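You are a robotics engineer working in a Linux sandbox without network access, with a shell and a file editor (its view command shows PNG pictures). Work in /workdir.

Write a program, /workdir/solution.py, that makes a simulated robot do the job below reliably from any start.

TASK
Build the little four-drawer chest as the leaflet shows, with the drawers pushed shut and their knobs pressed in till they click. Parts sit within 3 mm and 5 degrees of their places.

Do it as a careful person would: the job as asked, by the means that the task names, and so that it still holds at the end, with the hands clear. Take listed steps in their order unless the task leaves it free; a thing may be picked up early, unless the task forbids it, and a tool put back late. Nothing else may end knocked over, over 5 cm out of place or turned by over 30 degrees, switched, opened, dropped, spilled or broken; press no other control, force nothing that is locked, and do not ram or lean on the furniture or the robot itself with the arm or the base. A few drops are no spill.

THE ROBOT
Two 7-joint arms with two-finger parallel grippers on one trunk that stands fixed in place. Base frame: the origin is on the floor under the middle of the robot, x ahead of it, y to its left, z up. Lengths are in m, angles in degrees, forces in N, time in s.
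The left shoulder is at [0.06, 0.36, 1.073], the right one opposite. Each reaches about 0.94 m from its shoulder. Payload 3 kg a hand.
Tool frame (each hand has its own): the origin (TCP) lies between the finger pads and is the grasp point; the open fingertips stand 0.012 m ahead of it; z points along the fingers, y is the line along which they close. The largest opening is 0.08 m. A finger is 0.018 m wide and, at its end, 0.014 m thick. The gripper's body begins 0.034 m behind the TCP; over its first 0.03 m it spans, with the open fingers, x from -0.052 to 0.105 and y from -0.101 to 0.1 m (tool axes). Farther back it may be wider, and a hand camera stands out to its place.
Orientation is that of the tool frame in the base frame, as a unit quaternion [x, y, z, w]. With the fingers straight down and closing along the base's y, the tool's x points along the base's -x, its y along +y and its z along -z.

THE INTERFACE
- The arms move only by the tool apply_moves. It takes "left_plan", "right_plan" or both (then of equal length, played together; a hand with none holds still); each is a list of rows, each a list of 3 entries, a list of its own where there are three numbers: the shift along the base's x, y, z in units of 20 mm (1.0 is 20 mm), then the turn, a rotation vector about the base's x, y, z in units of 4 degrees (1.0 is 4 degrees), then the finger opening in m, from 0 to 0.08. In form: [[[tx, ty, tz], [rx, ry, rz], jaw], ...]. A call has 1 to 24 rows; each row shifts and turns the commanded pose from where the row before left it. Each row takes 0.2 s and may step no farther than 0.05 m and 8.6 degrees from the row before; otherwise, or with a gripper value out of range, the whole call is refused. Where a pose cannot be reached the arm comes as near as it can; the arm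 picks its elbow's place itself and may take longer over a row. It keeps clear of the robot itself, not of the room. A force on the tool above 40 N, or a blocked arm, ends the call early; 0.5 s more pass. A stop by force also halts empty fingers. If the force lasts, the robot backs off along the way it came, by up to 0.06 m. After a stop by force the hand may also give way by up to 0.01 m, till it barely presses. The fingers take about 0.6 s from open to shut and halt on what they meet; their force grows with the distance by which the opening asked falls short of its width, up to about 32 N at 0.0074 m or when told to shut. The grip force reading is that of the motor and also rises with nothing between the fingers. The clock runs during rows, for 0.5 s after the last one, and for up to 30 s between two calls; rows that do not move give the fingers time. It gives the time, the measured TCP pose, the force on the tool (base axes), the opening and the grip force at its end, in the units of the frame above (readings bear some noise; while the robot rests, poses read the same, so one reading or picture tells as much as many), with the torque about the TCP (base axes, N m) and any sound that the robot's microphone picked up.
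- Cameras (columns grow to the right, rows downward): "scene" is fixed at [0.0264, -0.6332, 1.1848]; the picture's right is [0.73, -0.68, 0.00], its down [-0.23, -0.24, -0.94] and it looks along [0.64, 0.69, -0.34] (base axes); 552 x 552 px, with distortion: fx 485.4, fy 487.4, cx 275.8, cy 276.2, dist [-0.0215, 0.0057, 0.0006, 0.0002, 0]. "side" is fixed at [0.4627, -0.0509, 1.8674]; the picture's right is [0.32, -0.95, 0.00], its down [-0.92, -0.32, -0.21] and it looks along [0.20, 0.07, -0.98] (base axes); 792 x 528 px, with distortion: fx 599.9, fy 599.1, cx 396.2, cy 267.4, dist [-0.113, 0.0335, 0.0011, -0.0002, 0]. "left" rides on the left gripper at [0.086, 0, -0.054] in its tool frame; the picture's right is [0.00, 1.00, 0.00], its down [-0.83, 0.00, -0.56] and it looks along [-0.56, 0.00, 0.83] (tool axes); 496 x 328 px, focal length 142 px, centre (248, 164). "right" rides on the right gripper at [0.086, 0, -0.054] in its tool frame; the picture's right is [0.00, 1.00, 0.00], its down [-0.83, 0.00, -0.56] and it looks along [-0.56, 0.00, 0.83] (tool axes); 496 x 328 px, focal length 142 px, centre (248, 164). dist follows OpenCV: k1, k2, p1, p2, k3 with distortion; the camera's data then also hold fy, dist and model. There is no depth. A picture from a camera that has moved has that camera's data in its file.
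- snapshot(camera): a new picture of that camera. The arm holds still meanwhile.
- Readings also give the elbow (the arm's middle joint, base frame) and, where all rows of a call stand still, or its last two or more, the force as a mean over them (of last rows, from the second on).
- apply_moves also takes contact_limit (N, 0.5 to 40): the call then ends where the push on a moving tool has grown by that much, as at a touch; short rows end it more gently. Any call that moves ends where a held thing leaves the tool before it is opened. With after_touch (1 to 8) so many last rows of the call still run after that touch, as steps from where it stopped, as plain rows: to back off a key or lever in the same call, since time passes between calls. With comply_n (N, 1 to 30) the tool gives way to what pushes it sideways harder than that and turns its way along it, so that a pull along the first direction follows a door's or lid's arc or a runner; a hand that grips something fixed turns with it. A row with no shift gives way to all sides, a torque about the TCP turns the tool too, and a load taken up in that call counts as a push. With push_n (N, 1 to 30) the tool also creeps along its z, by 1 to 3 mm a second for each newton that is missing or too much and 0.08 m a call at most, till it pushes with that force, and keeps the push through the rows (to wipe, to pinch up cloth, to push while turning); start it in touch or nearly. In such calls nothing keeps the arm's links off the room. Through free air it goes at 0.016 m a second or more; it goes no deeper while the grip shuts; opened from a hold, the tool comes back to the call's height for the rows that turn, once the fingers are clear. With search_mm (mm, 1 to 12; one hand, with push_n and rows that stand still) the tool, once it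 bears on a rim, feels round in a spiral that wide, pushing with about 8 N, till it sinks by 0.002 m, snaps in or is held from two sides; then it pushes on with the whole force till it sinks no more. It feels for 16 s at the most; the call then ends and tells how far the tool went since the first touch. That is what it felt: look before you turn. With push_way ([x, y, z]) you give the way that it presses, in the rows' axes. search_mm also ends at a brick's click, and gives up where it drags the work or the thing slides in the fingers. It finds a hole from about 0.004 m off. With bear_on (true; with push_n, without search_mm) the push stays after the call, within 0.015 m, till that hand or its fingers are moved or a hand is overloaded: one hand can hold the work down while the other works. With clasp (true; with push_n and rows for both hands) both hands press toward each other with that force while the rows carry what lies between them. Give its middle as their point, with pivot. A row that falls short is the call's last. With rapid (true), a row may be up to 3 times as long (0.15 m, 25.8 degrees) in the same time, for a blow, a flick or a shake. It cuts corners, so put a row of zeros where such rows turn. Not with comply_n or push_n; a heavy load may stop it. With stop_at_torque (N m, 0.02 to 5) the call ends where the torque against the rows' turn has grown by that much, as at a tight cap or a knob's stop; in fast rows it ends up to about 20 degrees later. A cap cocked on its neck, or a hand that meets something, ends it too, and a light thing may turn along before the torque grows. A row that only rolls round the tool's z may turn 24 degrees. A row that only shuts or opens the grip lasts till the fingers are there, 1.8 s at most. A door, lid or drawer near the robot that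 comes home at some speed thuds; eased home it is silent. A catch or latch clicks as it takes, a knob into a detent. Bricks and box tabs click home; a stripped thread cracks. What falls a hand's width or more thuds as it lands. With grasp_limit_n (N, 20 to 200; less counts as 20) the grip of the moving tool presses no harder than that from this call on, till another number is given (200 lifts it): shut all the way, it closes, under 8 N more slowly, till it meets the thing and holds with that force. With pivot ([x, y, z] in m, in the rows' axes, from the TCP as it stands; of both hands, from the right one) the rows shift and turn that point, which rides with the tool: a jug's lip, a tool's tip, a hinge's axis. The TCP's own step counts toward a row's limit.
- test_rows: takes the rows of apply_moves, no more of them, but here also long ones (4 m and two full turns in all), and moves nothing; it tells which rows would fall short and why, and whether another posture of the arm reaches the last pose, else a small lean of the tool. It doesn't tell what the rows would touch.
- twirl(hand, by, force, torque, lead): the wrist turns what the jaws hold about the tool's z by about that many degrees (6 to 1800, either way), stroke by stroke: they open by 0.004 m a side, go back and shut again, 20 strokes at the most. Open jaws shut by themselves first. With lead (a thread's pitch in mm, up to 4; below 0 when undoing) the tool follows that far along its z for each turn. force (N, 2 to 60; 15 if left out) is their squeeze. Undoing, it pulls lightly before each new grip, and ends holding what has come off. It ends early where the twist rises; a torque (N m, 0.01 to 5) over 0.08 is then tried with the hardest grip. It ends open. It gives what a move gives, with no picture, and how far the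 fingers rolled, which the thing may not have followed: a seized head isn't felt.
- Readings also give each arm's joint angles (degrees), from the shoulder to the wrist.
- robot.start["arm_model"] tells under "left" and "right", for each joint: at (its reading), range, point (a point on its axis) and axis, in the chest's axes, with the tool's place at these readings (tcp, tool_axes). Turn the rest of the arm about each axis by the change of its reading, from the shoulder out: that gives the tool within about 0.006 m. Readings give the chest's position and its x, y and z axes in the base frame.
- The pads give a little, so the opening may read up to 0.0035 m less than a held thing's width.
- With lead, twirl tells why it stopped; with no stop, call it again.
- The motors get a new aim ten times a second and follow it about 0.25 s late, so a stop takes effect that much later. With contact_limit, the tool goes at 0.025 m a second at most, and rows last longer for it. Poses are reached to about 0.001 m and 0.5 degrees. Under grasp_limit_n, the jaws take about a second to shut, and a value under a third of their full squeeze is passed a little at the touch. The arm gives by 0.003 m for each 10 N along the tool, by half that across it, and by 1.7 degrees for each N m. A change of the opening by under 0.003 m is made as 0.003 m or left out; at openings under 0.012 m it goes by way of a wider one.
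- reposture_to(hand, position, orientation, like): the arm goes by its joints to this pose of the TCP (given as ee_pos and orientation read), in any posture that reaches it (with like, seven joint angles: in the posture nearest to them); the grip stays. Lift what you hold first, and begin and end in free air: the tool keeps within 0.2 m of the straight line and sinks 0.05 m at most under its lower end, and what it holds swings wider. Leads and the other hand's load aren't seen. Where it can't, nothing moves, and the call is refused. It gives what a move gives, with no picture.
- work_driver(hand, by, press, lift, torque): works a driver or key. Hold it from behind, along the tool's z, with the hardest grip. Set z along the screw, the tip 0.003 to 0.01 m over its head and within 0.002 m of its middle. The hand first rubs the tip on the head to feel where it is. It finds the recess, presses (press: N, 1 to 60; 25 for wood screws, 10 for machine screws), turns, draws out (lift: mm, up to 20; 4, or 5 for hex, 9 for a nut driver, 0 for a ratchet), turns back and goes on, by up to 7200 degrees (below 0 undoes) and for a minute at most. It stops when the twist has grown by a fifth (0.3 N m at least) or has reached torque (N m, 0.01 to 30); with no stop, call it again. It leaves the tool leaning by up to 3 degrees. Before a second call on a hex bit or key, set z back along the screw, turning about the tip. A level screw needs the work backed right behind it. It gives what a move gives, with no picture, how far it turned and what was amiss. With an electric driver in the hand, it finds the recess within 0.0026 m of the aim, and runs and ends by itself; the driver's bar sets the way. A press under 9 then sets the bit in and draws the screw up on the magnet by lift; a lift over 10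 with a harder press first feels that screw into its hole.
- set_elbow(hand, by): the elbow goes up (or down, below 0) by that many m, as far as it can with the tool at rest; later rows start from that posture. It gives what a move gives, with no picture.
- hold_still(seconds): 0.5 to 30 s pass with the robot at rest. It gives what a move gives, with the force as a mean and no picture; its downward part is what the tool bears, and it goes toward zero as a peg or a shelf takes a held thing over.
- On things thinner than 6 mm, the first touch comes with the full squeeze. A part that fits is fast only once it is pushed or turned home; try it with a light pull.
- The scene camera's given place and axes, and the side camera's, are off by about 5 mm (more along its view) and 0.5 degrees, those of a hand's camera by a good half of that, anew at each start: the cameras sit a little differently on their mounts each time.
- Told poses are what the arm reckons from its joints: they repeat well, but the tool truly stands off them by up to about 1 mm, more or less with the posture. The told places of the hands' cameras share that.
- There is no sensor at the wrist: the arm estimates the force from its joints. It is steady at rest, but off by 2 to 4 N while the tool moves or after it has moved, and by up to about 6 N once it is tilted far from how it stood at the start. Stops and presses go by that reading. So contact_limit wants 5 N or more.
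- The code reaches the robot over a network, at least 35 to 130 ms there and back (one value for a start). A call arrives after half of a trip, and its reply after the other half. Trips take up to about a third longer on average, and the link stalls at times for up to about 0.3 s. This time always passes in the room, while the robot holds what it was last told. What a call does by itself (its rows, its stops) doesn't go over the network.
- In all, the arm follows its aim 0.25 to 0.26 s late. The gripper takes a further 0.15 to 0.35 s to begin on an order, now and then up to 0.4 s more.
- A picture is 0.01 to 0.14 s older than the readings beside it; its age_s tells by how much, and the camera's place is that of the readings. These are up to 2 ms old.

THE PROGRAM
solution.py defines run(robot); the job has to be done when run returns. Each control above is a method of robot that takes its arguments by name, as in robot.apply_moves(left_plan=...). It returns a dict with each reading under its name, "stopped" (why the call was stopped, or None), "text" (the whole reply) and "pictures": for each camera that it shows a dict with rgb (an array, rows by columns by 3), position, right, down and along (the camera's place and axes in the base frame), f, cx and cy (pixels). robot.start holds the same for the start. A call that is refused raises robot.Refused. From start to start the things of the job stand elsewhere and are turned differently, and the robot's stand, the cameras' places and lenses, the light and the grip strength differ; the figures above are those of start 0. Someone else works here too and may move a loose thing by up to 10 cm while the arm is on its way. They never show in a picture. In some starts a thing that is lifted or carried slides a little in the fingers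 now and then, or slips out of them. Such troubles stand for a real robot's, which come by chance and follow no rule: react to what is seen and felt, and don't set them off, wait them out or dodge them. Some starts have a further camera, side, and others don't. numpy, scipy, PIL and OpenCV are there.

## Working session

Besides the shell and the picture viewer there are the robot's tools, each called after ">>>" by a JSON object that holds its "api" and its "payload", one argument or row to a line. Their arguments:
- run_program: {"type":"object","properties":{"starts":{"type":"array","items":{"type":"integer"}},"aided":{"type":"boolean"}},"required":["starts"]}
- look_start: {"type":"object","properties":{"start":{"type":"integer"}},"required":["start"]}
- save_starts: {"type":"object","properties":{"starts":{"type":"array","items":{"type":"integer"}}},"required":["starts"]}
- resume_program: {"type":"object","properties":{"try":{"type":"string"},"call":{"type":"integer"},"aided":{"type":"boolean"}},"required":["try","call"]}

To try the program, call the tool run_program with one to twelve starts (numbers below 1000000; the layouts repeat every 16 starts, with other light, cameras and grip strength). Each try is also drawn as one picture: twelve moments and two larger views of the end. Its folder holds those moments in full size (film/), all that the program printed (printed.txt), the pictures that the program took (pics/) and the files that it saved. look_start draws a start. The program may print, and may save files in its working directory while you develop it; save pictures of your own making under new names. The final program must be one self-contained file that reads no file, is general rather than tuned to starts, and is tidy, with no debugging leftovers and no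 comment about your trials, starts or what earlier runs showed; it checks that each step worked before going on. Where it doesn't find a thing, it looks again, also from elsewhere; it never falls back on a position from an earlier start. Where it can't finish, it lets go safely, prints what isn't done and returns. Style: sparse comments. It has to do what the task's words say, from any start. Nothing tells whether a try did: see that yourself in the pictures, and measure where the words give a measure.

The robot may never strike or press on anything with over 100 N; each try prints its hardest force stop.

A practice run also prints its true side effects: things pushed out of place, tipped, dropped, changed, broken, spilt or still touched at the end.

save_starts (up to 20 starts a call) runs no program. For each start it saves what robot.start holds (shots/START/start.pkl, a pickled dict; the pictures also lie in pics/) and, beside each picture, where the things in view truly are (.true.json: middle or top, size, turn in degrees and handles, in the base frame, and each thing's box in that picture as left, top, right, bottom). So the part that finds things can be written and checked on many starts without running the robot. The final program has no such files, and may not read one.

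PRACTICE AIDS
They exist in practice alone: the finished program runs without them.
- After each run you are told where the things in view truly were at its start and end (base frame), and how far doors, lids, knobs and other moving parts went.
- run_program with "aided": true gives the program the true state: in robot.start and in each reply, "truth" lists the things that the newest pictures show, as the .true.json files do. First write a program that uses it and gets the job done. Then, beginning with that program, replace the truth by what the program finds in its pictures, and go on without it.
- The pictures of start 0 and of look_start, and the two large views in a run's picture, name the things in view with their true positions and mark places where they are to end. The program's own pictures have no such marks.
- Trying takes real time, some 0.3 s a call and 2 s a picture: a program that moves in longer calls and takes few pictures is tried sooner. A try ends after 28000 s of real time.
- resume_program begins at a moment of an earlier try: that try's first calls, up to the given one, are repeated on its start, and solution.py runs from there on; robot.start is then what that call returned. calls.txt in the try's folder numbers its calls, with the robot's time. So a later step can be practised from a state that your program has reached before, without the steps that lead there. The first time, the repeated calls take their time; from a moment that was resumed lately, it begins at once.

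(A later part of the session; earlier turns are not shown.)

```bash
cd /workdir && sed -n 1,700p solution.py
```

```text
"""Builds the four-drawer chest. Parts are found by fitting their edges to the hand cameras' pictures."""
import copy
import functools
import itertools
import re
from collections import namedtuple

import cv2
import numpy as np
from scipy import fft, linalg, ndimage
from scipy.spatial import cKDTree
from scipy.spatial.transform import Rotation

MM = 0.001
UP = np.array([0.0, 0.0, 1.0])
HANDS = ("left", "right")


# ---------------------------------------------------------------- frames

def frame(p=(0, 0, 0), R=None):
    T = np.eye(4)
    T[:3, 3] = p
    if R is not None:
        T[:3, :3] = R
    return T


def mm(x, y, z):
    return frame(np.array([x, y, z]) * MM)


def turn(axis, degrees):
    return frame(R=Rotation.from_euler(axis, degrees, degrees=True).as_matrix())


def inv(T):
    return frame(-T[:3, :3].T @ T[:3, 3], T[:3, :3].T)


def move(T, points):
    return np.asarray(points) @ T[:3, :3].T + T[:3, 3]


def shifted(T, d):
    return frame(d) @ T


def nudged(T, step):
    """T shifted by step[:3] and turned about its own origin by step[3:], in its parent's axes."""
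    return frame(T[:3, 3] + step[:3], Rotation.from_rotvec(step[3:]).as_matrix() @ T[:3, :3])


def between(A, B):
    return np.r_[B[:3, 3] - A[:3, 3], Rotation.from_matrix(B[:3, :3] @ A[:3, :3].T).as_rotvec()]


def apart(A, B):
    d = between(A, B)
    return np.linalg.norm(d[:3]), np.degrees(np.linalg.norm(d[3:]))


def yaw_of(T):
    return np.degrees(np.arctan2(T[1, 0], T[0, 0]))


def upright(T):
    return T[2, 2] > 0.997


def flat(x, y, z, yaw):
    return frame((x, y, z)) @ turn("z", yaw)


def unit(v):
    return v / np.maximum(np.linalg.norm(v, axis=-1, keepdims=True), 1e-12)


# ---------------------------------------------------------------- shapes

class Shape:
    """Boxes (x0, x1, y0, y1, z0, z1), rods and hole rims (axis, centre, radius[, half length]), bare lines. In mm."""

    def __init__(self, boxes=(), rods=(), holes=(), wires=(), step=2.0):
        self.given_rods, self.given_holes = rods, holes
        self.boxes = np.array(boxes, float).reshape(-1, 3, 2) * MM
        self.rods = [(a, np.array(c) * MM, r * MM, h * MM) for a, c, r, h in rods]
        lines = self._box_edges(step * MM)
        for axis, centre, radius, half in self.rods:
            for sign in (-1, 1):
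                end = np.eye(3)[axis] * sign
                lines.append(self._ring(axis, centre + end * half, radius, end, 1))
        for axis, centre, radius in holes:
            centre, side = np.array(centre) * MM, np.eye(3)[axis]
            out = -side if self.holds(centre[None] + side * 2e-4)[0] else side
            lines.append(self._ring(axis, centre, radius * MM, out, 0))
        for a, b in np.array(wires) * MM:
            lines.append((np.linspace(a, b, 8), np.tile(unit(b - a), (8, 1)), np.zeros((8, 3))))
        self.points, self.tangents, self.outward = (np.vstack([l[i] for l in lines]) for i in range(3))
        self.line = np.concatenate([np.full(len(l[0]), i) for i, l in enumerate(lines)])
        self.low, self.high = self.points.min(0), self.points.max(0)
        halves = [(c, np.where(np.arange(3) == a, h, r)) for a, c, r, h in self.rods]
        self.solids = np.vstack([self.boxes] + [np.c_[c - h, c + h][None] for c, h in halves])
        self.middle, self.radius = (self.low + self.high) / 2, np.linalg.norm(self.high - self.low) / 2

    @staticmethod
    def _ring(axis, centre, radius, end, bulge):
        a = np.linspace(0, 2 * np.pi, 24, endpoint=False)[:, None]
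        u, v = np.eye(3)[(axis + 1) % 3], np.eye(3)[(axis + 2) % 3]
        radial = np.cos(a) * u + np.sin(a) * v
        return centre + radius * radial, np.cos(a) * v - np.sin(a) * u, end + bulge * radial

    def _box_edges(self, step):
        spans = {}
        for box, axis in itertools.product(self.boxes, range(3)):
            for a, b in itertools.product(box[(axis + 1) % 3], box[(axis + 2) % 3]):
                spans.setdefault((axis, round(a, 6), round(b, 6)), []).extend(box[axis])
        lines = []
        for (axis, a, b), ends in spans.items():
            t, u, v = np.eye(3)[[axis, (axis + 1) % 3, (axis + 2) % 3]]
            count = max(1, int(round((max(ends) - min(ends)) / step)))
            along = min(ends) + (np.arange(count) + 0.503) / count * (max(ends) - min(ends))
            points = along[:, None] * t + a * u + b * v
            corners = np.array([u + v, u - v, v - u, -u - v])
            filled = np.array([self.holds(points + 5e-5 * c) for c in corners]).T
            keep = filled.sum(1) % 2 == 1
            if keep.any():
                lines.append((points[keep], np.tile(t, (keep.sum(), 1)), -(filled @ corners)[keep]))
        return lines

    def holds(self, points):
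        p = points[:, None]
        return ((p > self.boxes[..., 0]) & (p < self.boxes[..., 1])).all(2).any(1)

    def core(self):
        """Some points scattered through the shape's boxes."""
        points = np.random.default_rng(0).uniform(self.low, self.high, (2000, 3))
        return points[self.holds(points)][:150]

    def alike(self, T):
        """The poses in which the shape takes up about the same room as at T."""
        size = self.high - self.low
        return [T @ frame(self.middle, R) @ frame(-self.middle) for R in Rotation.create_group("O").as_matrix()
                if np.abs(np.abs(R @ size) - size).max() < 0.015]

    def near(self, points, margin):
        p = points[((points > self.low - margin) & (points < self.high + margin)).all(1)][:, None]
        return ((p > self.solids[..., 0] - margin) & (p < self.solids[..., 1] + margin)).all(2).any()

    def distance(self, points):
        """From points to the shape's bounding box."""
        return np.linalg.norm(points - np.clip(points, self.low, self.high), axis=-1)

    def outline(self, eye):
        """Edge samples as seen from eye: the fixed ones and the rods' two sides."""
        parts = [(self.points, self.tangents, self.outward, self.line)]
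        for i, (axis, centre, radius, half) in enumerate(self.rods):
            t = np.eye(3)[axis]
            across = (eye - centre) * (1 - t)
            lean = min(radius / np.linalg.norm(across), 1.0)
            along = np.linspace(-half, half, max(3, int(2 * half / MM)))[1:-1, None] * t
            for sign in (-1, 1):
                out = lean * unit(across) + sign * np.sqrt(1 - lean ** 2) * np.cross(t, unit(across))
                parts.append((centre + radius * out + along, np.tile(t, (len(along), 1)),
                              np.tile(out, (len(along), 1)), np.full(len(along), 900 + 2 * i + (sign > 0))))
        return [np.concatenate(column) for column in zip(*parts)]

    def hides(self, eye, points):
        hidden = boxes_hide(self.boxes, eye, points)
        for axis, centre, radius, half in self.rods:
            side = np.arange(3) != axis
            o, d = eye - centre, points - eye + 1e-12
            a, b = (d[:, side] ** 2).sum(1), d[:, side] @ o[side]
            root = np.sqrt(np.maximum(b * b - a * (o[side] @ o[side] - radius ** 2), 0))
            caps = (np.array([[-half], [half]]) - o[axis]) / d[:, axis]
            near, far = np.maximum((-b - root) / a, caps.min(0)), np.minimum((root - b) / a, caps.max(0))
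            hidden |= (near < far) & (near < 1) & (far > 0)
        return hidden


def boxes_hide(boxes, eye, points):
    t = (boxes[None] - eye[:, None]) / (points - eye + 1e-12)[:, None, :, None]
    near, far = np.minimum(t[..., 0], t[..., 1]).max(2), np.maximum(t[..., 0], t[..., 1]).min(2)
    return ((near < far) & (near < 1) & (far > 0)).any(1)


def touch(a, A, b, B, margin=0.0):
    """Whether shape a at pose A comes within margin of shape b at pose B."""
    X = inv(A) @ B
    if a.distance(move(X, b.middle)) > b.radius + 2 * abs(margin):
        return False
    return a.near(move(X, b.points), margin) or b.near(move(inv(X), a.points), margin)


def mirrored(boxes):
    return [(-b[1], -b[0]) + tuple(b[2:]) for b in boxes]


def joined(members, step=2.0):
    """One shape of several, each given with a pose that is square to the axes."""
    boxes, rods, holes = [], [], []
    for shape, T in members:
        boxes += [np.sort(move(T, box.T), 0).T.ravel().round(6) / MM for box in shape.boxes]
        for kept, given in ((rods, shape.given_rods), (holes, shape.given_holes)):
            kept += [(np.abs(T[:3, axis]).argmax(), move(T, np.array(centre) * MM) / MM, *sizes)
                     for axis, centre, *sizes in given]
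    return Shape(boxes, rods, holes, step=step)


# Parts in their own axes: x to the right as seen from the chest's front, y to the back, z up from the foot.
PITCH = 67.3
SLOT_WALLS = [(6.25, PITCH - 6.25, -50.25, 56.25, 14, 22), (PITCH + 6.25, 92, -50.25, 56.25, 14, 22)]
PLINTH = Shape([(-92, 92, -72, 72, 0, 14), (-92, 92, -72, -50.25, 14, 22), (-92, 92, 56.25, 72, 14, 22),
                (-6.25, 6.25, 43.25, 56.25, 14, 22)] + SLOT_WALLS + mirrored(SLOT_WALLS))
SIDE_BOXES = [(-6, 6, -53, 41, 0, 104), (-6, 1, 41, 47.6, 0, 104), (-6, 6, 47.6, 53, 0, 104), (6, 12, -50, 40, 54, 59)]
LEFT_SIDE = Shape(SIDE_BOXES, holes=[(2, (0, -3, 104), 4.25)])
RIGHT_SIDE = Shape(mirrored(SIDE_BOXES), holes=[(2, (0, -3, 104), 4.25)])
MIDDLE = Shape([(-6, 6, -46.5, 46.5, 0, 104), (-12, 12, -43.5, 46.5, 54, 59)])
BACK = Shape([(-65.5, 65.5, -3, 3, 0, 95.5)])
DOWEL = Shape(rods=[(2, (0, 0, 15), 4, 13.9), (2, (0, 0, 15), 2.9, 15)])
DOWEL_LYING = mm(-15, 0, 4) @ turn("y", 90)
DOWEL_HOLE = Shape(holes=[(2, (0, 0, 14.1), 4.25)], wires=[((x, -35, 14.1), (x, 35, 14.1)) for x in (-6, 6)])
TOP = Shape([(-86, 86, -60, 60, 0, 14)], rods=[(0, (0, 0, 31), 7, 39)],
            holes=[(2, (-PITCH, 0, 14), 4.25), (2, (PITCH, 0, 14), 4.25)])
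DRAWER_WALL = [(22.5, 27, -37.5, 46.5, 0, 43.5)]
DRAWER = Shape([(-27, 27, -46.5, -37.5, 0, 43.5), (-22.5, 22.5, 42, 46.5, 0, 40.5), (-22.5, 22.5, -37.5, 42, 0, 4)]
               + DRAWER_WALL + mirrored(DRAWER_WALL), holes=[(1, (0, -46.5, 22), 3)])
KNOB = Shape(rods=[(1, (0, -6.7, 0), 9, 6), (1, (0, 2.3, 0), 5, 3), (1, (0, 9, 0), 3, 3.7)])
KNOB_CORE = np.mgrid[-5:6:2.5, -11:3:2.5, 0:1].reshape(3, -1).T * MM

RAILS = [(x + a, x + b, -123, -44, 9, 21) for x in (-99, -34, 31.5) for a, b in ((-12, -6.5), (6.5, 12))]
RACK = Shape([(-144, 145, -155, 155, 0, 9), (94, 130, 30, 130, 9, 21), (98, 103, -115, -25, 9, 35.5),
              (109.6, 114.6, -115, -25, 9, 35.5)] + RAILS, step=4)
BOARD = Shape([(-138, 138, -123.5, 123.5, 0, 9)], step=4)
BENCH = Shape([(-25, 600, -650, 650, -40, 0)], step=8)
COLUMNS = (-109.5, -36.5, 36.5, 109.5)

# ---------------------------------------------------------------- vision

MOUNT = frame((0.086, 0, -0.054), np.array([[0, 1, 0], [-0.8269, 0, -0.5624], [-0.5624, 0, 0.8269]]).T)
BODY_ROW = 268
FINGER_LINES = [((10.6, 2, 7.9), (10.6, 13, 7.9)), ((10.6, 8, -3.7), (10.6, 8, 5.9)),
                ((10.6, 13.1, -3.7), (10.6, 13.4, 5.9)), ((10.8, 16.6, -9.7), (11.7, 23.5, -22.2)),
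                ((7.6, 8, -5.7), (-5.4, 8, -5.7)), ((-8.4, 3, -5.7), (-8.4, 8, -5.7))]


class Thing:
    """A part and its pose: in the base frame, or in the tool frame of the hand that holds it."""

    def __init__(self, name, shape, pose=None, hand=None):
        self.name, self.shape, self.pose, self.hand = name, shape, pose, hand
        self.match, self.count = 0.0, 0


class Eye:
    """A hand's camera; its mount is refined from what it sees."""

    def __init__(self, hand):
        self.hand, self.pose = hand, MOUNT.copy()


class View:
    def __init__(self, picture, eye, jaw, other_tool=None):
        self.eye, self.jaw = eye, jaw
        self.crowd = 2.0  # edges that show closer together than so many pixels are left out of fits
        self.rgb = np.asarray(picture["rgb"], np.float32)
        self.rgb = self.rgb * (100 / max(self.rgb[:BODY_ROW].mean(), 20)) ** 0.5
        axes = np.array([picture[k] for k in ("right", "down", "along")]).T
        self.tool = frame(picture["position"], Rotation.from_matrix(axes).as_matrix()) @ inv(MOUNT)
        self.tools = {hand: self.tool if hand == eye.hand else other_tool for hand in HANDS}
        self.f, self.centre = picture["f"], np.array([picture["cx"], picture["cy"]]) - 0.5
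        j = jaw / 2 / MM
        finger = [(-10.5, 10.5, j, j + 16, -12, 13), (-12, 12, j + 2, j + 29, -60, -9)]
        self.fingers = np.array(finger + [(a, b, -d, -c, e, f) for a, b, c, d, e, f in finger]).reshape(-1, 3, 2) * MM

    @property
    def camera(self):
        return self.tool @ self.eye.pose

    def edge_map(self):
        return cv2.GaussianBlur(edge_map(self.rgb), (0, 0), 0.7)

    def brass(self):
        return brassiness(self.rgb)[..., 0]

    def parent(self, thing):
        return self.tools[thing.hand] if thing.hand else np.eye(4)

    def placed(self, thing):
        return self.parent(thing) @ thing.pose

    def project(self, points):
        c = move(inv(self.camera), points)
        return c[..., :2] / np.maximum(c[..., 2:], 1e-3) * self.f + self.centre

    def onto_level(self, pixels, z):
        pixels = np.atleast_2d(pixels)
        rays = np.c_[(pixels - self.centre) / self.f, np.ones(len(pixels))] @ self.camera[:3, :3].T
        origin = self.camera[:3, 3]
        return origin + rays * (z - origin[2]) / np.minimum(rays[:, 2:], -1e-3)

    def sees(self, points, things=(), border=4):
        u, v = self.project(points).T
        seen = (u > border) & (u < self.rgb.shape[1] - 1 - border) & (v > border) & (v < BODY_ROW)
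        origin = self.camera[:3, 3]
        seen[seen] = ~boxes_hide(self.fingers, self.eye.pose[:3, 3], move(inv(self.tool), points[seen]))
        for thing in things:
            if thing.pose is None or not seen.any():
                continue
            back = inv(self.placed(thing))
            eye, local = move(back, origin), move(back, points[seen])
            bounds = np.c_[thing.shape.low, thing.shape.high][None]
            hidden = boxes_hide(bounds, eye, local)
            if hidden.any():
                hidden[hidden] = thing.shape.hides(eye, local[hidden])
                seen[seen] = ~hidden
        return seen

    def sample(self, pixels, image=None):
        pixels = pixels.astype(np.float32)
        return cv2.remap(self.rgb if image is None else image, pixels[..., 0], pixels[..., 1], cv2.INTER_CUBIC,
                         borderMode=cv2.BORDER_REPLICATE)

    def edges(self, thing, scene, crowd):
        """The visible edge samples of a thing: own points, pixels, pixel normals, line numbers and axes (3: none)."""
        T = self.placed(thing)
        points, tangents, outward, line = thing.shape.outline(move(inv(T), self.camera[:3, 3]))
        keep = self.sees(move(T, points + 1e-4 * outward), [thing] + [s for s in scene if s is not thing])
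        points, tangents, line = points[keep], tangents[keep], line[keep]
        pixels = self.project(move(T, points))
        step = self.project(move(T, points + MM * tangents)) - pixels
< truncated lines 335-422 >
... 6))) for item in items])
                w = weight / (1 + (error / scale) ** 2) ** 2 / 0.7 ** 2
                H += J.T @ (J * w[:, None])
                g += J.T @ (w * error)
            for item, step in zip(items, np.linalg.solve(H, -g).reshape(-1, 6)):
                item.pose = nudged(item.pose, step)
    for thing in things:
        grade(thing, [f for f in found if f[1] is thing])


def grade(thing, found):
    """Sets a thing's match: the share of its edges that show, with most weight on the way they show least in."""
    thing.match, thing.count = 0.0, sum(len(f[2]) for f in found)
    if found:
        hits = np.concatenate([(np.abs(edge_errors(*f[:5])[0]) < 0.7) & (f[6] > 6) for f in found])
        ways, worth = (np.concatenate([f[i] for f in found]) for i in (7, 8))
        shown, whole = np.bincount(ways, hits * worth), np.bincount(ways, worth)
        telling = whole > 0.08 * whole.sum()
        thing.match = float(2 * shown.sum() / whole.sum() + (shown[telling] / whole[telling]).min()) / 3
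        if thing.shape is KNOB and not thing.hand:  # its colour tells more than its edges
            core = move(thing.pose, KNOB_CORE)[None]
            brass = np.mean([view.sample(view.project(core), view.brass) for view, *_ in found])
            thing.match = thing.match / 2 + 2 * brass


def edge_errors(view, thing, points, target, normals):
    T, camera = view.placed(thing), view.camera
    world = move(T, points)
    c = move(inv(camera), world)
    ray = c[:, :2] / c[:, 2:]
    error = ((ray * view.f + view.centre - target) * normals).sum(1)
    slope = (np.c_[normals, -(normals * ray).sum(1)] * view.f / c[:, 2:]) @ camera[:3, :3].T
    R, Q = view.parent(thing)[:3, :3], view.tool[:3, :3]
    return error, {thing: np.c_[slope @ R, np.cross(world - T[:3, 3], slope) @ R],
                   view.eye: -np.c_[slope @ Q, np.cross(world - camera[:3, 3], slope) @ Q]}


def guesses(views, thing, spread, scene=(), count=3, tries=3000):
    """The few distinct poses within spread of the thing's own whose edges fall best on those of the views."""
    steps = np.random.default_rng(0).uniform(-1, 1, (tries, 6)) @ spread.T
    steps[0] = 0
    turns, score = Rotation.from_rotvec(steps[:, 3:]).as_matrix() @ thing.pose[:3, :3], np.zeros(tries)
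    for view in views:
        points, _, normals, line, _ = view.edges(thing, scene, crowd=0)
        if len(points):
            worth = np.cumsum(np.bincount(line)[line] ** -0.5)
            some = np.searchsorted(worth, np.linspace(0, worth[-1], 150))
            placed = points[some] @ turns.transpose(0, 2, 1) + (thing.pose[:3, 3] + steps[:, :3])[:, None]
            found = view.sample(view.project(move(view.parent(thing), placed)), view.edge_map)
            score += (found * doubled(normals[some])).sum((1, 2)) * worth[-1]
    size, best = thing.shape.radius, []
    while len(best) < count and score.max() > -np.inf:
        best.append(steps[score.argmax()])
        score[np.linalg.norm((steps - best[-1]) * [1, 1, 1, size, size, size], axis=1) < 3 * MM] = -np.inf
    return [nudged(thing.pose, step) for step in best]


def best_fit(views, thing, poses, spread, scene=()):
    """Fits the thing from each of the poses and keeps the outcome that matches best."""
    outcomes = []
    for thing.pose in poses:
        fit(views, {thing: spread}, scene)
        outcomes.append((thing.match, thing.count, thing.pose))
    thing.match, thing.count, thing.pose = max(outcomes, key=lambda o: o[0] * o[1] / (o[1] + 10))
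    return thing.match


def locate(views, thing, spread, scene=(), count=3):
    return best_fit(views, thing, guesses(views, thing, spread, scene, count), spread / 2, scene)


def refine(views, thing, near, spreads, scene):
    """Fits the thing where it is thought to be; a pose within one of the spreads has to match clearly better."""
    before = thing.pose
    outcomes = [(best_fit(views, thing, [before], near, scene), 0, thing.pose)]
    for spread in spreads:
        if max(match for match, *_ in outcomes) < 0.85:
            thing.pose = before
            starts = guesses(views, thing, spread, scene)
            outcomes.append((best_fit(views, thing, starts, near, scene), 0.05 + 0.05 * len(outcomes), thing.pose))
    thing.match, _, thing.pose = max(outcomes, key=lambda o: o[0] - o[1])
    return thing.match


def calibrate_on_fingers(eye, views):
    """Sets the camera's place on its hand from where the open fingers show in its pictures."""
    bare = [copy.copy(view) for view in views if view.eye is eye]
    for view in bare:
        view.fingers = view.fingers[:0]
    wires = [np.add(line, (0, bare[0].jaw / 2 / MM, 0)) * (1, side, 1) for line in FINGER_LINES for side in (-1, 1)]
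    fingers, eye.pose = Thing("fingers", Shape(wires=wires), np.eye(4), eye.hand), MOUNT
    starts = guesses(bare, fingers, sigmas(10, 10, 10, 0, 0, 0), tries=12000)
    if best_fit(bare, fingers, starts, sigmas(3, 3, 3, 0, 0, 0)) > 0.4:
        eye.pose = inv(fingers.pose) @ MOUNT


# ---------------------------------------------------------------- searching the bench

class Chart:
    """Views laid onto level planes over a stretch (x0, x1, y0, y1) of a frame."""

    def __init__(self, views, origin, stretch, cell=2 * MM, scene=()):
        self.views, self.origin, self.cell, self.scene = views, origin, cell, scene
        self.corner = np.array([stretch[0], stretch[2]])
        self.size = (int((stretch[1] - stretch[0]) / cell) // 4 * 4, int((stretch[3] - stretch[2]) / cell) // 4 * 4)
        self.layers = {}

    def points(self, cells, z):
        cells = np.reshape(cells, (-1, 2))
        return move(self.origin, np.c_[self.corner + cells * self.cell, np.full(len(cells), z)])

    def place(self, cell, z, yaw):
        return frame(self.points(cell, z)[0], self.origin[:3, :3]) @ turn("z", yaw)

    def laid(self, view, z, image=None):
        """The view's picture on the plane, and per cell a weight that grows with its sharpness."""
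        c = move(inv(view.camera), self.points([(0, 1), (1, 0), (0, 0)], z))
        lens = np.array([[view.f, 0, view.centre[0]], [0, view.f, view.centre[1]], [0, 0, 1]])
        picture = cv2.warpPerspective(view.rgb if image is None else image, lens @ (c - [c[2], c[2], 0 * c[2]]).T,
                                      self.size[::-1], flags=cv2.INTER_LINEAR | cv2.WARP_INVERSE_MAP)
        coarse = np.mgrid[1.5:self.size[0]:4, 1.5:self.size[1]:4].transpose(1, 2, 0)
        points = self.points(coarse, z)
        ray = view.camera[:3, 3] - points
        weight = view.sees(points, self.scene, 8) * (np.maximum(ray[:, 2], 0) / (ray ** 2).sum(1)) ** 3
        return picture, cv2.resize(weight.reshape(coarse.shape[:2]).astype(np.float32), self.size[::-1])

    def blend(self, z, feature, floor=10.0):
        total = count = 0
        for view in self.views:
            picture, weight = self.laid(view, z)
            total, count = total + feature(picture) * weight[..., None], count + weight[..., None]
        return total / (count + floor)

    def spectrum(self, z):
        level = int(round(z / (2 * MM)))
        if level not in self.layers:
            edges = cv2.GaussianBlur(self.blend(level * 2 * MM, edge_map), (0, 0), 0.7)
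            self.layers[level] = fft.fft2(-edges[..., 0] + 1j * edges[..., 1], self.padded)
        return self.layers[level]

    @property
    def padded(self):
        return tuple(fft.next_fast_len(n + 60) for n in self.size)

    def scan(self, shape, rest, yaws, lifts, count):
        """For each lift, the best places (score, pose) for a shape that lies as rest tells, by its upper edges."""
        eye = move(inv(rest), UP * 10)
        points, tangents, outward, _ = shape.outline(eye)
        keep = ~shape.hides(eye, points + 2e-4 * outward) & (np.abs(tangents @ rest[2, :3]) < 0.5)
        keep &= outward @ rest[2, :3] > -0.1
        points, normals = move(rest, points[keep]), tangents[keep] @ rest[:2, :3].T
        bins = np.round((points[:, 2] - points[:, 2].max()) / (7 * MM))
        groups = [bins == b for b in np.unique(bins) if (bins == b).mean() > 0.12]
        spots, angles = points[:, 0] + 1j * points[:, 1], -(normals[:, 0] + 1j * normals[:, 1]) ** 2
        layers = np.array([[self.spectrum(np.median(points[group, 2]) + lift) for lift in lifts] for group in groups])
        best, best_yaw = np.zeros((2, len(lifts), *self.size), np.float32)
        for yaw in yaws if groups else ():
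            spin, product = np.exp(1j * np.radians(yaw)), 0
            for group, layer in zip(groups, layers):
                cells, stamp = spots[group] * spin / self.cell, np.zeros(self.padded, np.complex64)
                np.add.at(stamp, (np.round(cells.real).astype(int), np.round(cells.imag).astype(int)),
                          angles[group] * spin ** 2)
                product = product + layer * fft.fft2(stamp).conj()
            score = fft.ifft2(product).real[:, :self.size[0], :self.size[1]] / float(np.sum(groups))
            best_yaw[score > best] = yaw
            best = np.maximum(best, score)
        return [(best[k, i, j], self.place((i, j), lift, best_yaw[k, i, j]) @ rest)
                for k, lift in enumerate(lifts) for i, j in peaks(best[k], 9, count)]


def peaks(score, width, count):
    cells = np.argwhere((score == ndimage.maximum_filter(score, width)) & (score > 0))
    return cells[np.argsort(-score[tuple(cells.T)])[:count]]


def greenness(rgb):
    r, g, b = np.log(cv2.GaussianBlur(rgb, (0, 0), 0.8) + 5).transpose(2, 0, 1)
    signs = [(2 * g - r - b - 0.1) / 0.12, (g - r + 0.04) / 0.06, (g - b) / 0.04, (g - 3.6) / 0.3]
    return np.clip(np.min(signs, 0), 0, 1)[..., None]


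def paleness(rgb):
    r, _, b = np.log(cv2.GaussianBlur(rgb, (0, 0), 1) + 15).transpose(2, 0, 1)
    disc = cv2.getStructuringElement(cv2.MORPH_ELLIPSE, (9, 9))
    warmer, lighter = (cv2.morphologyEx(x, cv2.MORPH_TOPHAT, disc) for x in (r - b, r))
    return (np.clip(warmer + 0.25 * lighter, 0, 0.25) * np.clip((0.75 - r + b) / 0.2, 0, 1))[..., None]


def glint(rgb):
    red = np.log(cv2.GaussianBlur(rgb[..., 0], (0, 0), 0.7) + 15)
    disc = cv2.getStructuringElement(cv2.MORPH_ELLIPSE, (7, 7))
    return np.clip(cv2.morphologyEx(red, cv2.MORPH_TOPHAT, disc), 0, 0.7)[..., None]


def brassiness(rgb):
    r, g, b = np.log(cv2.GaussianBlur(rgb, (0, 0), 1) + 15).transpose(2, 0, 1)
    return (np.clip(2 * g - r - b - 0.05, 0, 0.25) * np.clip((r - g) / 0.04, 0, 1))[..., None]


def tones(rgb):
    """Colours as bins of brightness, warmth and greenness."""
    r, g, b = np.moveaxis(np.log(np.maximum(rgb, 0) + 8), -1, 0)
    bins = [(g - 2) / 0.2, (r - b + 0.4) / 0.06, (2 * g - r - b + 0.4) / 0.04]
    return np.ravel_multi_index(np.array(bins, int), (24, 24, 24), mode="clip")


def palette(views, thing, others):
    """For each tone, how surely it belongs to the thing."""
    def shares(colours):
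        counts = np.bincount(tones(np.vstack(colours)), minlength=24 ** 3).reshape(24, 24, 24).astype(np.float32)
        return ndimage.gaussian_filter(counts, (1.5, 1, 1)).ravel() / (counts.sum() + 1)

    points = move(thing.pose, thing.shape.core)
    own = shares([view.sample(view.project(points)[None])[0][view.sees(points, others)] for view in views])
    return own / (own + shares([view.rgb[:BODY_ROW:3, ::3].reshape(-1, 3) for view in views]) + 1e-5)


def tinted(view, colours, others, level):
    """The view with a picture of where it shows these colours; it counts less where others stand above the level."""
    rows, columns, _ = view.rgb.shape
    pixels = np.mgrid[0.5:rows:2, 0.5:columns:2][::-1].reshape(2, -1).T
    free = view.sees(view.onto_level(pixels, level), others).reshape(-1, (columns + 1) // 2).astype(np.float32)
    view = copy.copy(view)
    view.rgb = np.minimum(colours[tones(view.rgb)], 0.4 + cv2.erode(cv2.resize(free, (columns, rows)), np.ones((5, 5))))
    return view


def tumbles(chart, shape, last):
    """Poses, the best first, at which the shape fills the room where the chart's views show something."""
    rng, T = np.random.default_rng(0), inv(chart.origin) @ last @ frame(shape.middle)
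    volume = np.dstack([chart.blend(z, np.atleast_3d) for z in np.arange(0.5, 42) * chart.cell])
    corner, rim = np.r_[chart.corner, chart.cell / 2], rng.choice(len(shape.points), 60)
    inner, outer = (shape.points[rim] + d * shape.outward[rim] for d in (-0.002, 0.005))
    probes, weights = np.vstack([shape.core[:40], inner, outer]) - shape.middle, np.repeat([6, -7], [100, 60])

    def merit(x):
        placed = probes @ (Rotation.from_rotvec(x[:, 3:]).as_matrix() @ T[:3, :3]).transpose(0, 2, 1) + x[:, None, :3]
        return weights @ ndimage.map_coordinates(volume, ((placed - corner) / chart.cell).T, order=1)

    spots = np.argwhere(volume >= 0) * chart.cell + corner
    odds = (volume[volume >= 0] + 0.01) ** 4 * np.exp(-np.linalg.norm(spots[:, :2] - T[:2, 3], axis=1) / 0.06)
    falls = np.c_[rng.laplace(0, 0.4, 40000), rng.uniform(-2, 2, 40000), rng.normal(0, 0.35, 40000)]
    turns = Rotation.from_euler("xyz", falls).as_rotvec() @ T[:3, :3].T
    x = np.c_[rng.choice(spots, len(falls), p=odds / odds.sum()), turns]
    x = x[np.argsort(-merit(x))[:300]]
    score = merit(x)
    for size in np.geomspace(0.01, 0.001, 250):
        trial = x + rng.normal(0, size, x.shape) * (1, 1, 1, 15, 15, 15)
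        better = merit(trial)
        x[better > score], score = trial[better > score], np.maximum(score, better)
    while score.max() > 0:
        best = x[score.argmax()]
        score[np.linalg.norm(x[:, :3] - best[:3], axis=1) < 0.008] = 0
        yield chart.origin @ nudged(frame(R=T[:3, :3]), best) @ frame(-shape.middle)


def find_mat(views, z):
    """The frame at the middle of the mat's front edge, x pointing into the bench; None if no mat shows."""
    chart = Chart(views, np.eye(4), (-0.1, 1.3, -1.1, 1.1), 5 * MM)
    green = ndimage.binary_opening(chart.blend(z, greenness, 0.3)[..., 0] > 0.5)
    labels, _ = ndimage.label(ndimage.binary_dilation(green, iterations=5))
    sizes = np.bincount(labels[green], minlength=1)
    if sizes.max() * chart.cell ** 2 < 0.01:
        return None
    points = chart.points(np.argwhere(green & (labels == sizes.argmax())), z)
    bearing, options = np.degrees(np.arctan2(*points.mean(0)[1::-1])), []
    for yaw in bearing + np.arange(-40, 40.1, 0.5):
        x, y, _ = move(turn("z", -yaw), points).T
        front = np.percentile(x, 0.3)
        middle = np.percentile(y, [1, 99]).mean()
        near_front = np.exp((front - np.maximum(x, front)) / 0.02).sum()
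        options.append((near_front, turn("z", yaw) @ frame((front, middle, z))))
    return max(options, key=lambda o: o[0])[1]


def bench_height(views, mat):
    """The level at which the views agree best on the mat's outline."""
    chart = Chart(views, mat, (-0.2, 0.5, -0.4, 0.4), 4 * MM)
    outlines = [greenness(view.rgb)[..., 0] for view in views]
```

```bash
cd /workdir && sed -n 700,1130p solution.py
```

```text
    outlines = [greenness(view.rgb)[..., 0] for view in views]
    levels, scores = np.arange(-0.15, 0.15, 4 * MM), []
    for z in levels:
        laid = [chart.laid(view, z, outline) for view, outline in zip(views, outlines)]
        maps = np.array([(g - cv2.GaussianBlur(g, (0, 0), 2)) * (w > 1) for g, w in laid])
        scores.append((maps.sum(0) ** 2).sum() / ((maps ** 2).sum() + 1e-6))
    return mat[2, 3] + levels[np.argmax(scores)]

# ---------------------------------------------------------------- kinematics

class Chain:
    """An arm's joints, from the robot's own arm model."""

    def __init__(self, model, chest):
        self.points = move(chest, np.array(model["point"]))
        self.axes = unit(np.array(model["axis"])) @ chest[:3, :3].T
        self.zero = np.radians(model["at"])
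        self.limits = np.radians(model["range"])
        self.tool = chest @ frame(model["tcp"], Rotation.from_matrix(np.array(model["tool_axes"]).T).as_matrix())
        self.shoulder = self.points[1]
        self.cross = np.array([np.cross(np.eye(3), a) for a in self.axes])

    def forward(self, q):
        """For postures (n, 7) in radians: the tool's axes and place, and each joint's point and axis."""
        R, p = np.tile(np.eye(3), (len(q), 1, 1)), np.zeros((len(q), 3))
        points, axes = [], []
        for point, axis, K, a in zip(self.points, self.axes, self.cross, (q - self.zero).T[..., None, None]):
            points.append(R @ point + p)
            axes.append(R @ axis)
            R = R @ (np.eye(3) + np.sin(a) * K + (1 - np.cos(a)) * (K @ K))
            p = points[-1] - R @ point
        return R @ self.tool[:3, :3], R @ self.tool[:3, 3] + p, np.stack(points, 1), np.stack(axes, 1)

    def solve(self, T, q, rounds):
        """Postures near q (n, 7) that reach T, eased off the joints' limits, and which of them do."""
        low, high = self.limits[:, 0] + 0.45, self.limits[:, 1] - 0.45
        for left in range(rounds, -7, -1):
            R, p, points, axes = self.forward(q)
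            error = np.c_[T[:3, 3] - p, 0.3 * Rotation.from_matrix(T[:3, :3] @ R.transpose(0, 2, 1)).as_rotvec()]
            size = np.linalg.norm(error, axis=1)
            if left == -6 or left < 3 and ((size < 1e-3) | (size > 0.02)).all():
                return q, size < 2e-3, points
            J = np.concatenate([np.cross(axes, p[:, None] - points), 0.3 * axes], 2)
            ease = 0.1 * (np.clip(q, low, high) - q - 0.1 * q * (np.arange(7) == 2))[:, None] * (left > 2)
            error = error * np.minimum(1, 0.12 / (size + 1e-9))[:, None] - (ease @ J)[:, 0]
            step = J @ np.linalg.solve(J.transpose(0, 2, 1) @ J + 2e-4 * np.eye(6), error[..., None])
            q = np.clip(q + step[..., 0] + ease[:, 0], *self.limits.T)

    @staticmethod
    def swing(points):
        """How far the elbow stands to one side, from the joints' points."""
        shoulder, elbow, wrist = points[:, 1], points[:, 3], points[:, 5]
        return np.abs(((elbow - shoulder) * unit(np.cross(UP, wrist - shoulder))).sum(1))

    def margin(self, q):
        """Degrees left to the nearest joint limit or to the stretched elbow."""
        return np.degrees(np.minimum(np.minimum(q - self.limits[:, 0], self.limits[:, 1] - q).min(1),
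                                     q[:, 3] - np.radians(27)))


# ---------------------------------------------------------------- arms

OPEN = 0.08
DOWN = np.diag([-1.0, 1.0, -1.0, 1.0])
NICHE = (-0.59, 0.51)  # the bench's y at which an arm's joints meet the walls


class Trouble(Exception):
    """A step went wrong; missing is the part that has to be looked for again, if any."""

    def __init__(self, message, missing=None):
        super().__init__(message)
        self.missing = missing


def tool_at(p, heading, tilt=0, flip=False):
    """Fingers down, leaning by tilt toward heading; the camera is behind them, or ahead if flipped."""
    return frame(p) @ turn("z", heading) @ turn("y", -tilt) @ turn("z", 180 * flip) @ DOWN


def raised(T, dz):
    return shifted(T, UP * dz)


def at_height(T, z):
    return raised(T, z - T[2, 3])


def sampled(poses, length, degrees):
    """The poses with more of them in between, at most so far apart."""
    dense = [poses[0]]
    for A, B in zip(poses, poses[1:]):
        off, angle = apart(A, B)
        count, d = int(np.ceil(max(off / length, angle / degrees))), between(A, B)
        dense += [nudged(A, d * (i + 1) / count) for i in range(count)]
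    return dense


class Arm:
    def __init__(self, robot, hand, state, bench):
        self.robot, self.hand, self.state, self.bench = robot, hand, state, bench
        chest = frame(state["chest position"], np.array(state["chest axes"]).T)
        self.chain = Chain(state["arm_model"][hand], chest)
        self.eye = Eye(hand)
        self.jaw = OPEN
        self.other = self.held = self.grip_used = None
        self.clicks = 0
        self.aim = self.pose

    def reading(self, name):
        return np.array(self.state[f"{self.hand}_{name}"])

    @property
    def pose(self):
        return frame(self.reading("ee_pos"), Rotation.from_quat(self.reading("orientation")).as_matrix())

    @property
    def force(self):
        return self.reading("wrist_force")

    @property
    def width(self):
        return float(self.reading("gripper_width"))

    @property
    def joints(self):
        return np.radians(self.reading("joint angles"))

    def call(self, control, **arguments):
        try:
            reply = getattr(self.robot, control)(**arguments)
        except self.robot.Refused as refusal:
            self.aim = self.pose
            raise Trouble(f"the robot refused a move: {refusal}")
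        self.state.update(reply)
        off, angle = apart(self.aim, self.pose)
        if reply["stopped"] or "push_n" in arguments or off > 1.3 * MM or angle > 0.7:
            self.aim = self.pose
        self.clicks += bool(re.search("heard:.*(snap|click)", reply["text"]))
        if self.held and ("left the tool" in (reply["stopped"] or "") or self.width < 2 * MM):
            part, self.held = self.held, None
            part.pose, part.hand = self.pose @ part.pose, None
            raise Trouble(f"the {part.name} slipped out of the fingers", part)
        return reply

    def row(self, step):
        return [[float(v) / 0.02 for v in step[:3]], [float(v) / 4 for v in np.degrees(step[3:])], float(self.jaw)]

    def leeway(self, q):
        """For postures (n, 7): how far the arm is from the walls."""
        y = move(inv(self.bench.pose), self.chain.forward(q)[2][:, 2:])[..., 1]
        return np.minimum(y - NICHE[0], NICHE[1] - y).min(1)

    def safe_rows(self, steps):
        """How many of the steps can be played without the elbow drifting to a wall."""
        q, T, doubt = self.joints[None], self.aim, 0
        for count, step in enumerate(steps):
            if step.any():
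                T, before = nudged(T, step), self.leeway(q)[0]
                q = self.chain.solve(T, q, 3)[0]
                drift = 0.1 if self.chain.margin(q)[0] > 12 else 0.6
                doubt += drift * np.linalg.norm(step * (1, 1, 1, 0.25, 0.25, 0.25))
                if self.leeway(q)[0] < min(doubt, before - 0.5 * MM):
                    return count
        return len(steps)

    def play(self, steps, **options):
        steps, start = steps or [np.zeros(6)], self.aim
        while steps:
            count = self.safe_rows(steps[:24])
            if count < min(3, len(steps)):
                self.call("set_elbow", hand=self.hand, by=0.25)
                count = self.safe_rows(steps[:24])
            if not count:
                raise Trouble(f"the {self.hand} elbow is too near the wall")
            rows, steps = steps[:count], steps[count:]
            self.aim = functools.reduce(nudged, rows, self.aim)
            reply = self.call("apply_moves", **{self.hand + "_plan": [self.row(step) for step in rows]}, **options)
            if reply["stopped"]:
                break
        if apart(start, self.aim)[0] > 0.03:
            self.aim = nudged(self.aim, between(self.aim, self.pose) / 2)
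        return reply

    def steps(self, poses, pace):
        """Eased steps through the poses, each at most pace long."""
        steps, here = [], self.aim
        for T in poses:
            d, here = between(here, T), T
            size = max(np.linalg.norm(d[:3]) / pace, np.degrees(np.linalg.norm(d[3:])) / 8)
            if size < 1e-3 and len(poses) > 1:
                continue
            share = np.ones(max(1, int(np.ceil(size))))
            if len(share) > 1:
                share = np.r_[0.35, share[1:], 0.65, 0.25]
            steps += [d * s for s in share / share.sum()] + [np.zeros(6)] * int(size > 1)
        return steps

    def go(self, *poses, pace=0.04, jaw=None, **options):
        if jaw is not None:
            self.jaw = jaw
        for way in (poses, poses[-1:]):
            reply = self.play(self.steps(way, pace), **options)
            off, angle = apart(self.pose, poses[-1])
            if reply["stopped"] or off > 0.01 or off < 1.3 * MM and angle < 0.7:
                break
        return reply

    def shift(self, d, pace=0.015, **options):
        rows = max(1, int(np.ceil(np.linalg.norm(d) / pace)))
        return self.play([np.r_[d / rows, 0, 0, 0]] * rows, **options)

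    def feel(self, d, limit=6):
        """Moves by d unless the hand touches something first; tells whether it did."""
        return bool(self.shift(d, 0.005, contact_limit=limit)["stopped"])

    def press(self, way, force, rows=4, **options):
        self.rest(rows, push_n=force, push_way=[float(v) for v in way], **options)

    def rest(self, rows=2, **options):
        return self.play([np.zeros(6)] * rows, **options)

    def grip(self, jaw, **options):
        self.jaw = jaw
        self.rest(1, **options)
        return self.width

    def look(self):
        picture = self.robot.snapshot(camera=self.hand)["pictures"][self.hand]
        return View(picture, self.eye, self.width, self.other.pose)

    def raise_elbow(self):
        """Brings the elbow back up if it has drifted to one side."""
        if self.chain.swing(self.chain.forward(self.joints[None])[2])[0] > 0.09:
            self.call("set_elbow", hand=self.hand, by=0.25)

    def can_follow(self, *poses):
        chain = (self.aim,) + poses
        length = sum(apart(A, B)[0] for A, B in zip(chain, poses))
        chain = sampled(chain, max(length / (23 - len(poses)), 0.012), 180) + [chain[-1]]
        rows = [self.row(between(A, B)) for A, B in zip(chain, chain[1:])]
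        try:
            return "fall short" not in self.robot.test_rows(**{self.hand + "_plan": rows})["text"]
        except self.robot.Refused:
            return False

    def reposture(self, T, like):
        return self.call("reposture_to", hand=self.hand, position=T[:3, 3].tolist(),
                         orientation=Rotation.from_matrix(T[:3, :3]).as_quat().tolist(), like=np.degrees(like).tolist())


def make_arms(robot, bench):
    state = dict(robot.start)
    left, right = (Arm(robot, hand, state, bench) for hand in HANDS)
    left.other, right.other = right, left
    return left, right



# ---------------------------------------------------------------- the bench and what is on it

FACING = turn("z", -90)
GOOD = 0.45
DOWEL_SEATS = [mm(x, 0, 104) for x in (-PITCH, PITCH)]
DRAWER_SEATS = [mm(x, -3.5, z) for z in (22, 73) for x in (-PITCH / 2, PITCH / 2)]
KNOB_SEAT = mm(0, -52, 22)


class Part(Thing):
    """A part of the chest; seat is its pose on the plinth, home its pose on the rack or board that holds it."""

    def __init__(self, name, shape, seat=None, holder=None, home=None):
        super().__init__(name, shape)
        self.seat, self.holder, self.home = seat, holder, home
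        self.fitted, self.origin, self.gripped, self.colours = False, None, None, None


class World:
    def __init__(self):
        self.bench, self.leaflet = Thing("bench", BENCH), Thing("leaflet", BENCH)
        self.rack, self.board = rack, board = Thing("rack", RACK), Thing("board", BOARD)
        self.chest = Part("plinth", PLINTH, np.eye(4))
        self.panels = [Part("left side panel", LEFT_SIDE, mm(-PITCH, 3, 14), rack, mm(-99, -82, 9)),
                       Part("right side panel", RIGHT_SIDE, mm(PITCH, 3, 14), rack, mm(31, -82, 9)),
                       Part("middle panel", MIDDLE, mm(0, -3.5, 14), rack, mm(-34, -85, 9)),
                       Part("back panel", BACK, mm(0, 47.3, 22), rack, mm(106, -70, 9) @ turn("z", 90))]
        self.dowels = [Part("dowel", DOWEL) for _ in DOWEL_SEATS]
        self.top = Part("top", TOP, mm(0, 0, 118))
        self.drawers = [Part("drawer", DRAWER, None, board, mm(x, 47, 9)) for x in COLUMNS]
        self.knobs = [Part("knob", KNOB, None, board, mm(x - 0.6, -79, 18)) for x in COLUMNS]
        self.parts = [self.chest, *self.panels, *self.dowels, self.top, *self.drawers, *self.knobs]
        self.walls = joined([(PLINTH, np.eye(4))] + [(part.shape, part.seat) for part in self.panels])
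        self.carcass = joined([(self.walls, np.eye(4)), (TOP, self.top.seat)])

    @property
    def level(self):
        return self.bench.pose[2, 3]

    @property
    def scene(self):
        """Everything with a known pose that can hide something."""
        return [t for t in [self.rack, self.board] + self.parts if t.pose is not None]

    @property
    def fitted(self):
        return [part for part in self.parts if part.fitted]

    def obstacles(self, *but):
        things = self.scene + [self.bench, self.leaflet]
        return [t for t in things if t.pose is not None and not t.hand and t not in but]

    def ground(self, points):
        """The height of the flat surface under the points."""
        over = [(np.abs(move(inv(t.pose), points)) < t.shape.high)[..., :2].all(-1) for t in (self.rack, self.board)]
        return self.level + 9 * MM * np.any(over, 0)

    def stood(self, pose, shape):
        """The pose raised or lowered till the shape rests on the surface under its middle."""
        return raised(pose, self.ground(move(pose, shape.middle)) - move(pose, shape.points)[:, 2].min())

    def vacant(self, part, pose, margin=-2.5 * MM):
        """Whether the part has room at this pose. Any other part may lie on the chest."""
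        core = move(pose, 0.75 * part.shape.points + 0.25 * part.shape.middle)
        return not any(touch(part.shape, pose, t.shape, t.pose, margin)
                       or t in self.parts and t.shape.distance(move(inv(t.pose), core)).min() == 0
                       for t in self.obstacles(part, self.leaflet, *self.parts * (part is self.chest)))

    def gap_middle(self, x):
        """The bench's y halfway between rack and board at its x, and the side that the rack is on."""
        back, sides = inv(self.bench.pose), []
        for plate in (self.rack, self.board):
            points = move(back @ plate.pose, plate.shape.points)
            points = points[np.abs(points[:, 0] - x) < 0.08]
            sides.append(points[np.abs(points[:, 1]).argmin(), 1])
        return np.mean(sides), np.sign(sides[0] - sides[1])

    def free_places(self, dowel, plinths=()):
        """Places on level ground where the dowel is well apart from all else. The nearest first."""
        points = np.vstack([move(t.pose, t.shape.points) for t in self.obstacles(dowel, self.bench, self.leaflet)])
        points = np.vstack([points[points[:, 2] > self.level + 0.012]] + [move(T, PLINTH.points) for T in plinths])
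        tree, places = cKDTree(points[:, :2]), []
        room, yaws = (0.008, [0]) if upright(dowel.pose) else (0.026, [0, 55, -55])
        spots = np.mgrid[0.035:0.2 + 0.1 * (not plinths):0.012, -0.4:0.4:0.012, 0:1].reshape(3, -1).T
        spots = move(self.bench.pose, spots[np.abs(spots[:, 1] - self.gap_middle(0.14)[0]) > 0.145 * bool(plinths)])
        spots = spots[tree.query(spots[:, :2])[0] > 0.034]
        for p, yaw in itertools.product(spots[np.argsort(np.linalg.norm(spots - dowel.pose[:3, 3], axis=1))], yaws):
            T = self.stood(flat(*p, yaw) @ frame(R=dowel.pose[:3, :3]) @ frame(-DOWEL.middle), DOWEL)
            plan = move(T, DOWEL.points[::9])
            margin = np.vstack([plan + (a, b, 0) for a in (-room, room) for b in (-room, room)])
            if (all(np.any(np.greater(apart(T, other), (0.025, 1))) for other in places)
                    and tree.query(plan[:, :2])[0].min() > 0.028 and np.ptp(self.ground(margin)) == 0
                    and move(inv(self.bench.pose), plan)[:, 0].min() > 0 and self.vacant(dowel, raised(T, 0.002), 0)
                    and not any(touch(PLINTH, P, DOWEL, T) for P in plinths)):
                places.append(T)
                yield T

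    def attach(self, part, seat):
        """Notes the part as fitted. Those of the carcass become one shape with the plinth."""
        part.seat, part.fitted, part.hand = seat, True, None
        if part.holder is not self.board:
            part.pose = None
            built = [(p.shape, p.seat) for p in self.fitted if p.holder is not self.board]
            self.chest.shape = joined([(PLINTH, np.eye(4))] + built)
        self.follow_chest()

    def follow_chest(self):
        for part in self.drawers + self.knobs:
            if part.fitted:
                part.pose = self.chest.pose @ part.seat

    def chart(self, views, scene=(), cell=2 * MM):
        return Chart(views, self.bench.pose, (-0.04, 0.42, -0.56, 0.56), cell, scene)

    def best_views(self, views, thing):
        points, others = move(thing.pose, thing.shape.points[::7]), [t for t in self.scene if t is not thing]
        return sorted(views, key=lambda v: -v.sees(points, others).sum() / apart(v.camera, thing.pose)[0] ** 2)[:4]

    def choose(self, views, thing, poses, spread=ON_BENCH, enough=GOOD):
        """Gives the thing the best matching of the poses, or none."""
        outcomes = [(0.0, None)]
        for thing.pose in poses:
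            fit(self.best_views(views, thing), {thing: spread}, self.scene)
            outcomes.append((thing.match * thing.count / (thing.count + 15), thing.pose))
        thing.match, thing.pose = max(outcomes, key=lambda o: o[0])
        if thing.match < enough:
            thing.pose = None
        return thing.pose is not None

    def find_fixtures(self, views):
        """Finds rack and board, each as one shape with the parts that it holds."""
        chart, found = self.chart(views), []
        for plate in (self.rack, self.board):
            stored = [(part.shape, part.home) for part in self.parts if part.holder is plate]
            loaded = Thing(plate.name, joined([(plate.shape, np.eye(4))] + stored, 3))
            places = chart.scan(loaded.shape, np.eye(4), np.arange(-115, -64, 1.5), np.arange(-16, 9, 4) * MM, 2)
            self.choose(views, loaded, [T for _, T in places], sigmas(20, 20, 5, 0, 0, 10), 0.3)
            found.append(loaded)
        if all(loaded.pose is not None for loaded in found):
            self.rack.pose, self.board.pose = (loaded.pose for loaded in found)
            self.set_level((self.rack.pose[2, 3] + self.board.pose[2, 3]) / 2)
            return True

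    def set_level(self, z):
        self.bench.pose = at_height(self.bench.pose, z)
        for thing in self.scene:
            thing.pose = self.stood(thing.pose, thing.shape) if thing in self.parts else at_height(thing.pose, z)

    def find_leaflet(self, views):
        """The leaflet as steps that lean back from its white foot."""
        chart = Chart(views, self.bench.pose, (0.28, 0.46, -0.56, 0.56), 4 * MM, self.scene)
        light = chart.blend(0, lambda picture: picture.min(2, keepdims=True), 0.1)[..., 0]
        white = ndimage.binary_opening(light > 0.75 * np.percentile(light, 96), iterations=2)
        cells = chart.corner + np.argwhere(white & (white.sum(1, keepdims=True) > 25)) * chart.cell
        if len(cells):
            front, y = cells[:, 0].min(), np.median(cells[:, 1])
            boxes = [(front + 0.3 * z, 0.6, y - 0.33, y + 0.33, z, z + 0.03) for z in np.arange(0, 0.3, 0.03)]
            self.leaflet.shape, self.leaflet.pose = Shape(np.array(boxes) / MM, step=12), self.bench.pose

    def find_by_edges(self, views, part):
        places = self.chart(views).scan(part.shape, np.eye(4), np.arange(0, 360, 3), (0, 0.009), 12)
        poses = [T for _, T in sorted(places, key=lambda place: -place[0])
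                 if abs(self.ground(T[:3, 3]) - T[2, 3]) < 2 * MM and self.vacant(part, T, -5 * MM)]
        poses = [T @ turn("z", a) for T in poses[:3] for a in (0, 180)]
        poses += [T for T in [part.origin] if T is not None and self.vacant(part, T)]
        poses = [T for T in poses if part.pose is None or T[:3, 0] @ part.pose[:3, 0] > 0]
        if self.choose(views, part, poses) and part.shape is PLINTH and self.slot_contrast(views) < 0:
            self.choose(views, part, [part.pose @ turn("z", 180)])
        return part.pose is not None

    def find_fallen(self, views, part, last):
        """A dropped part may lie in any way: it is sought by its colour, then fitted by its edges."""
```

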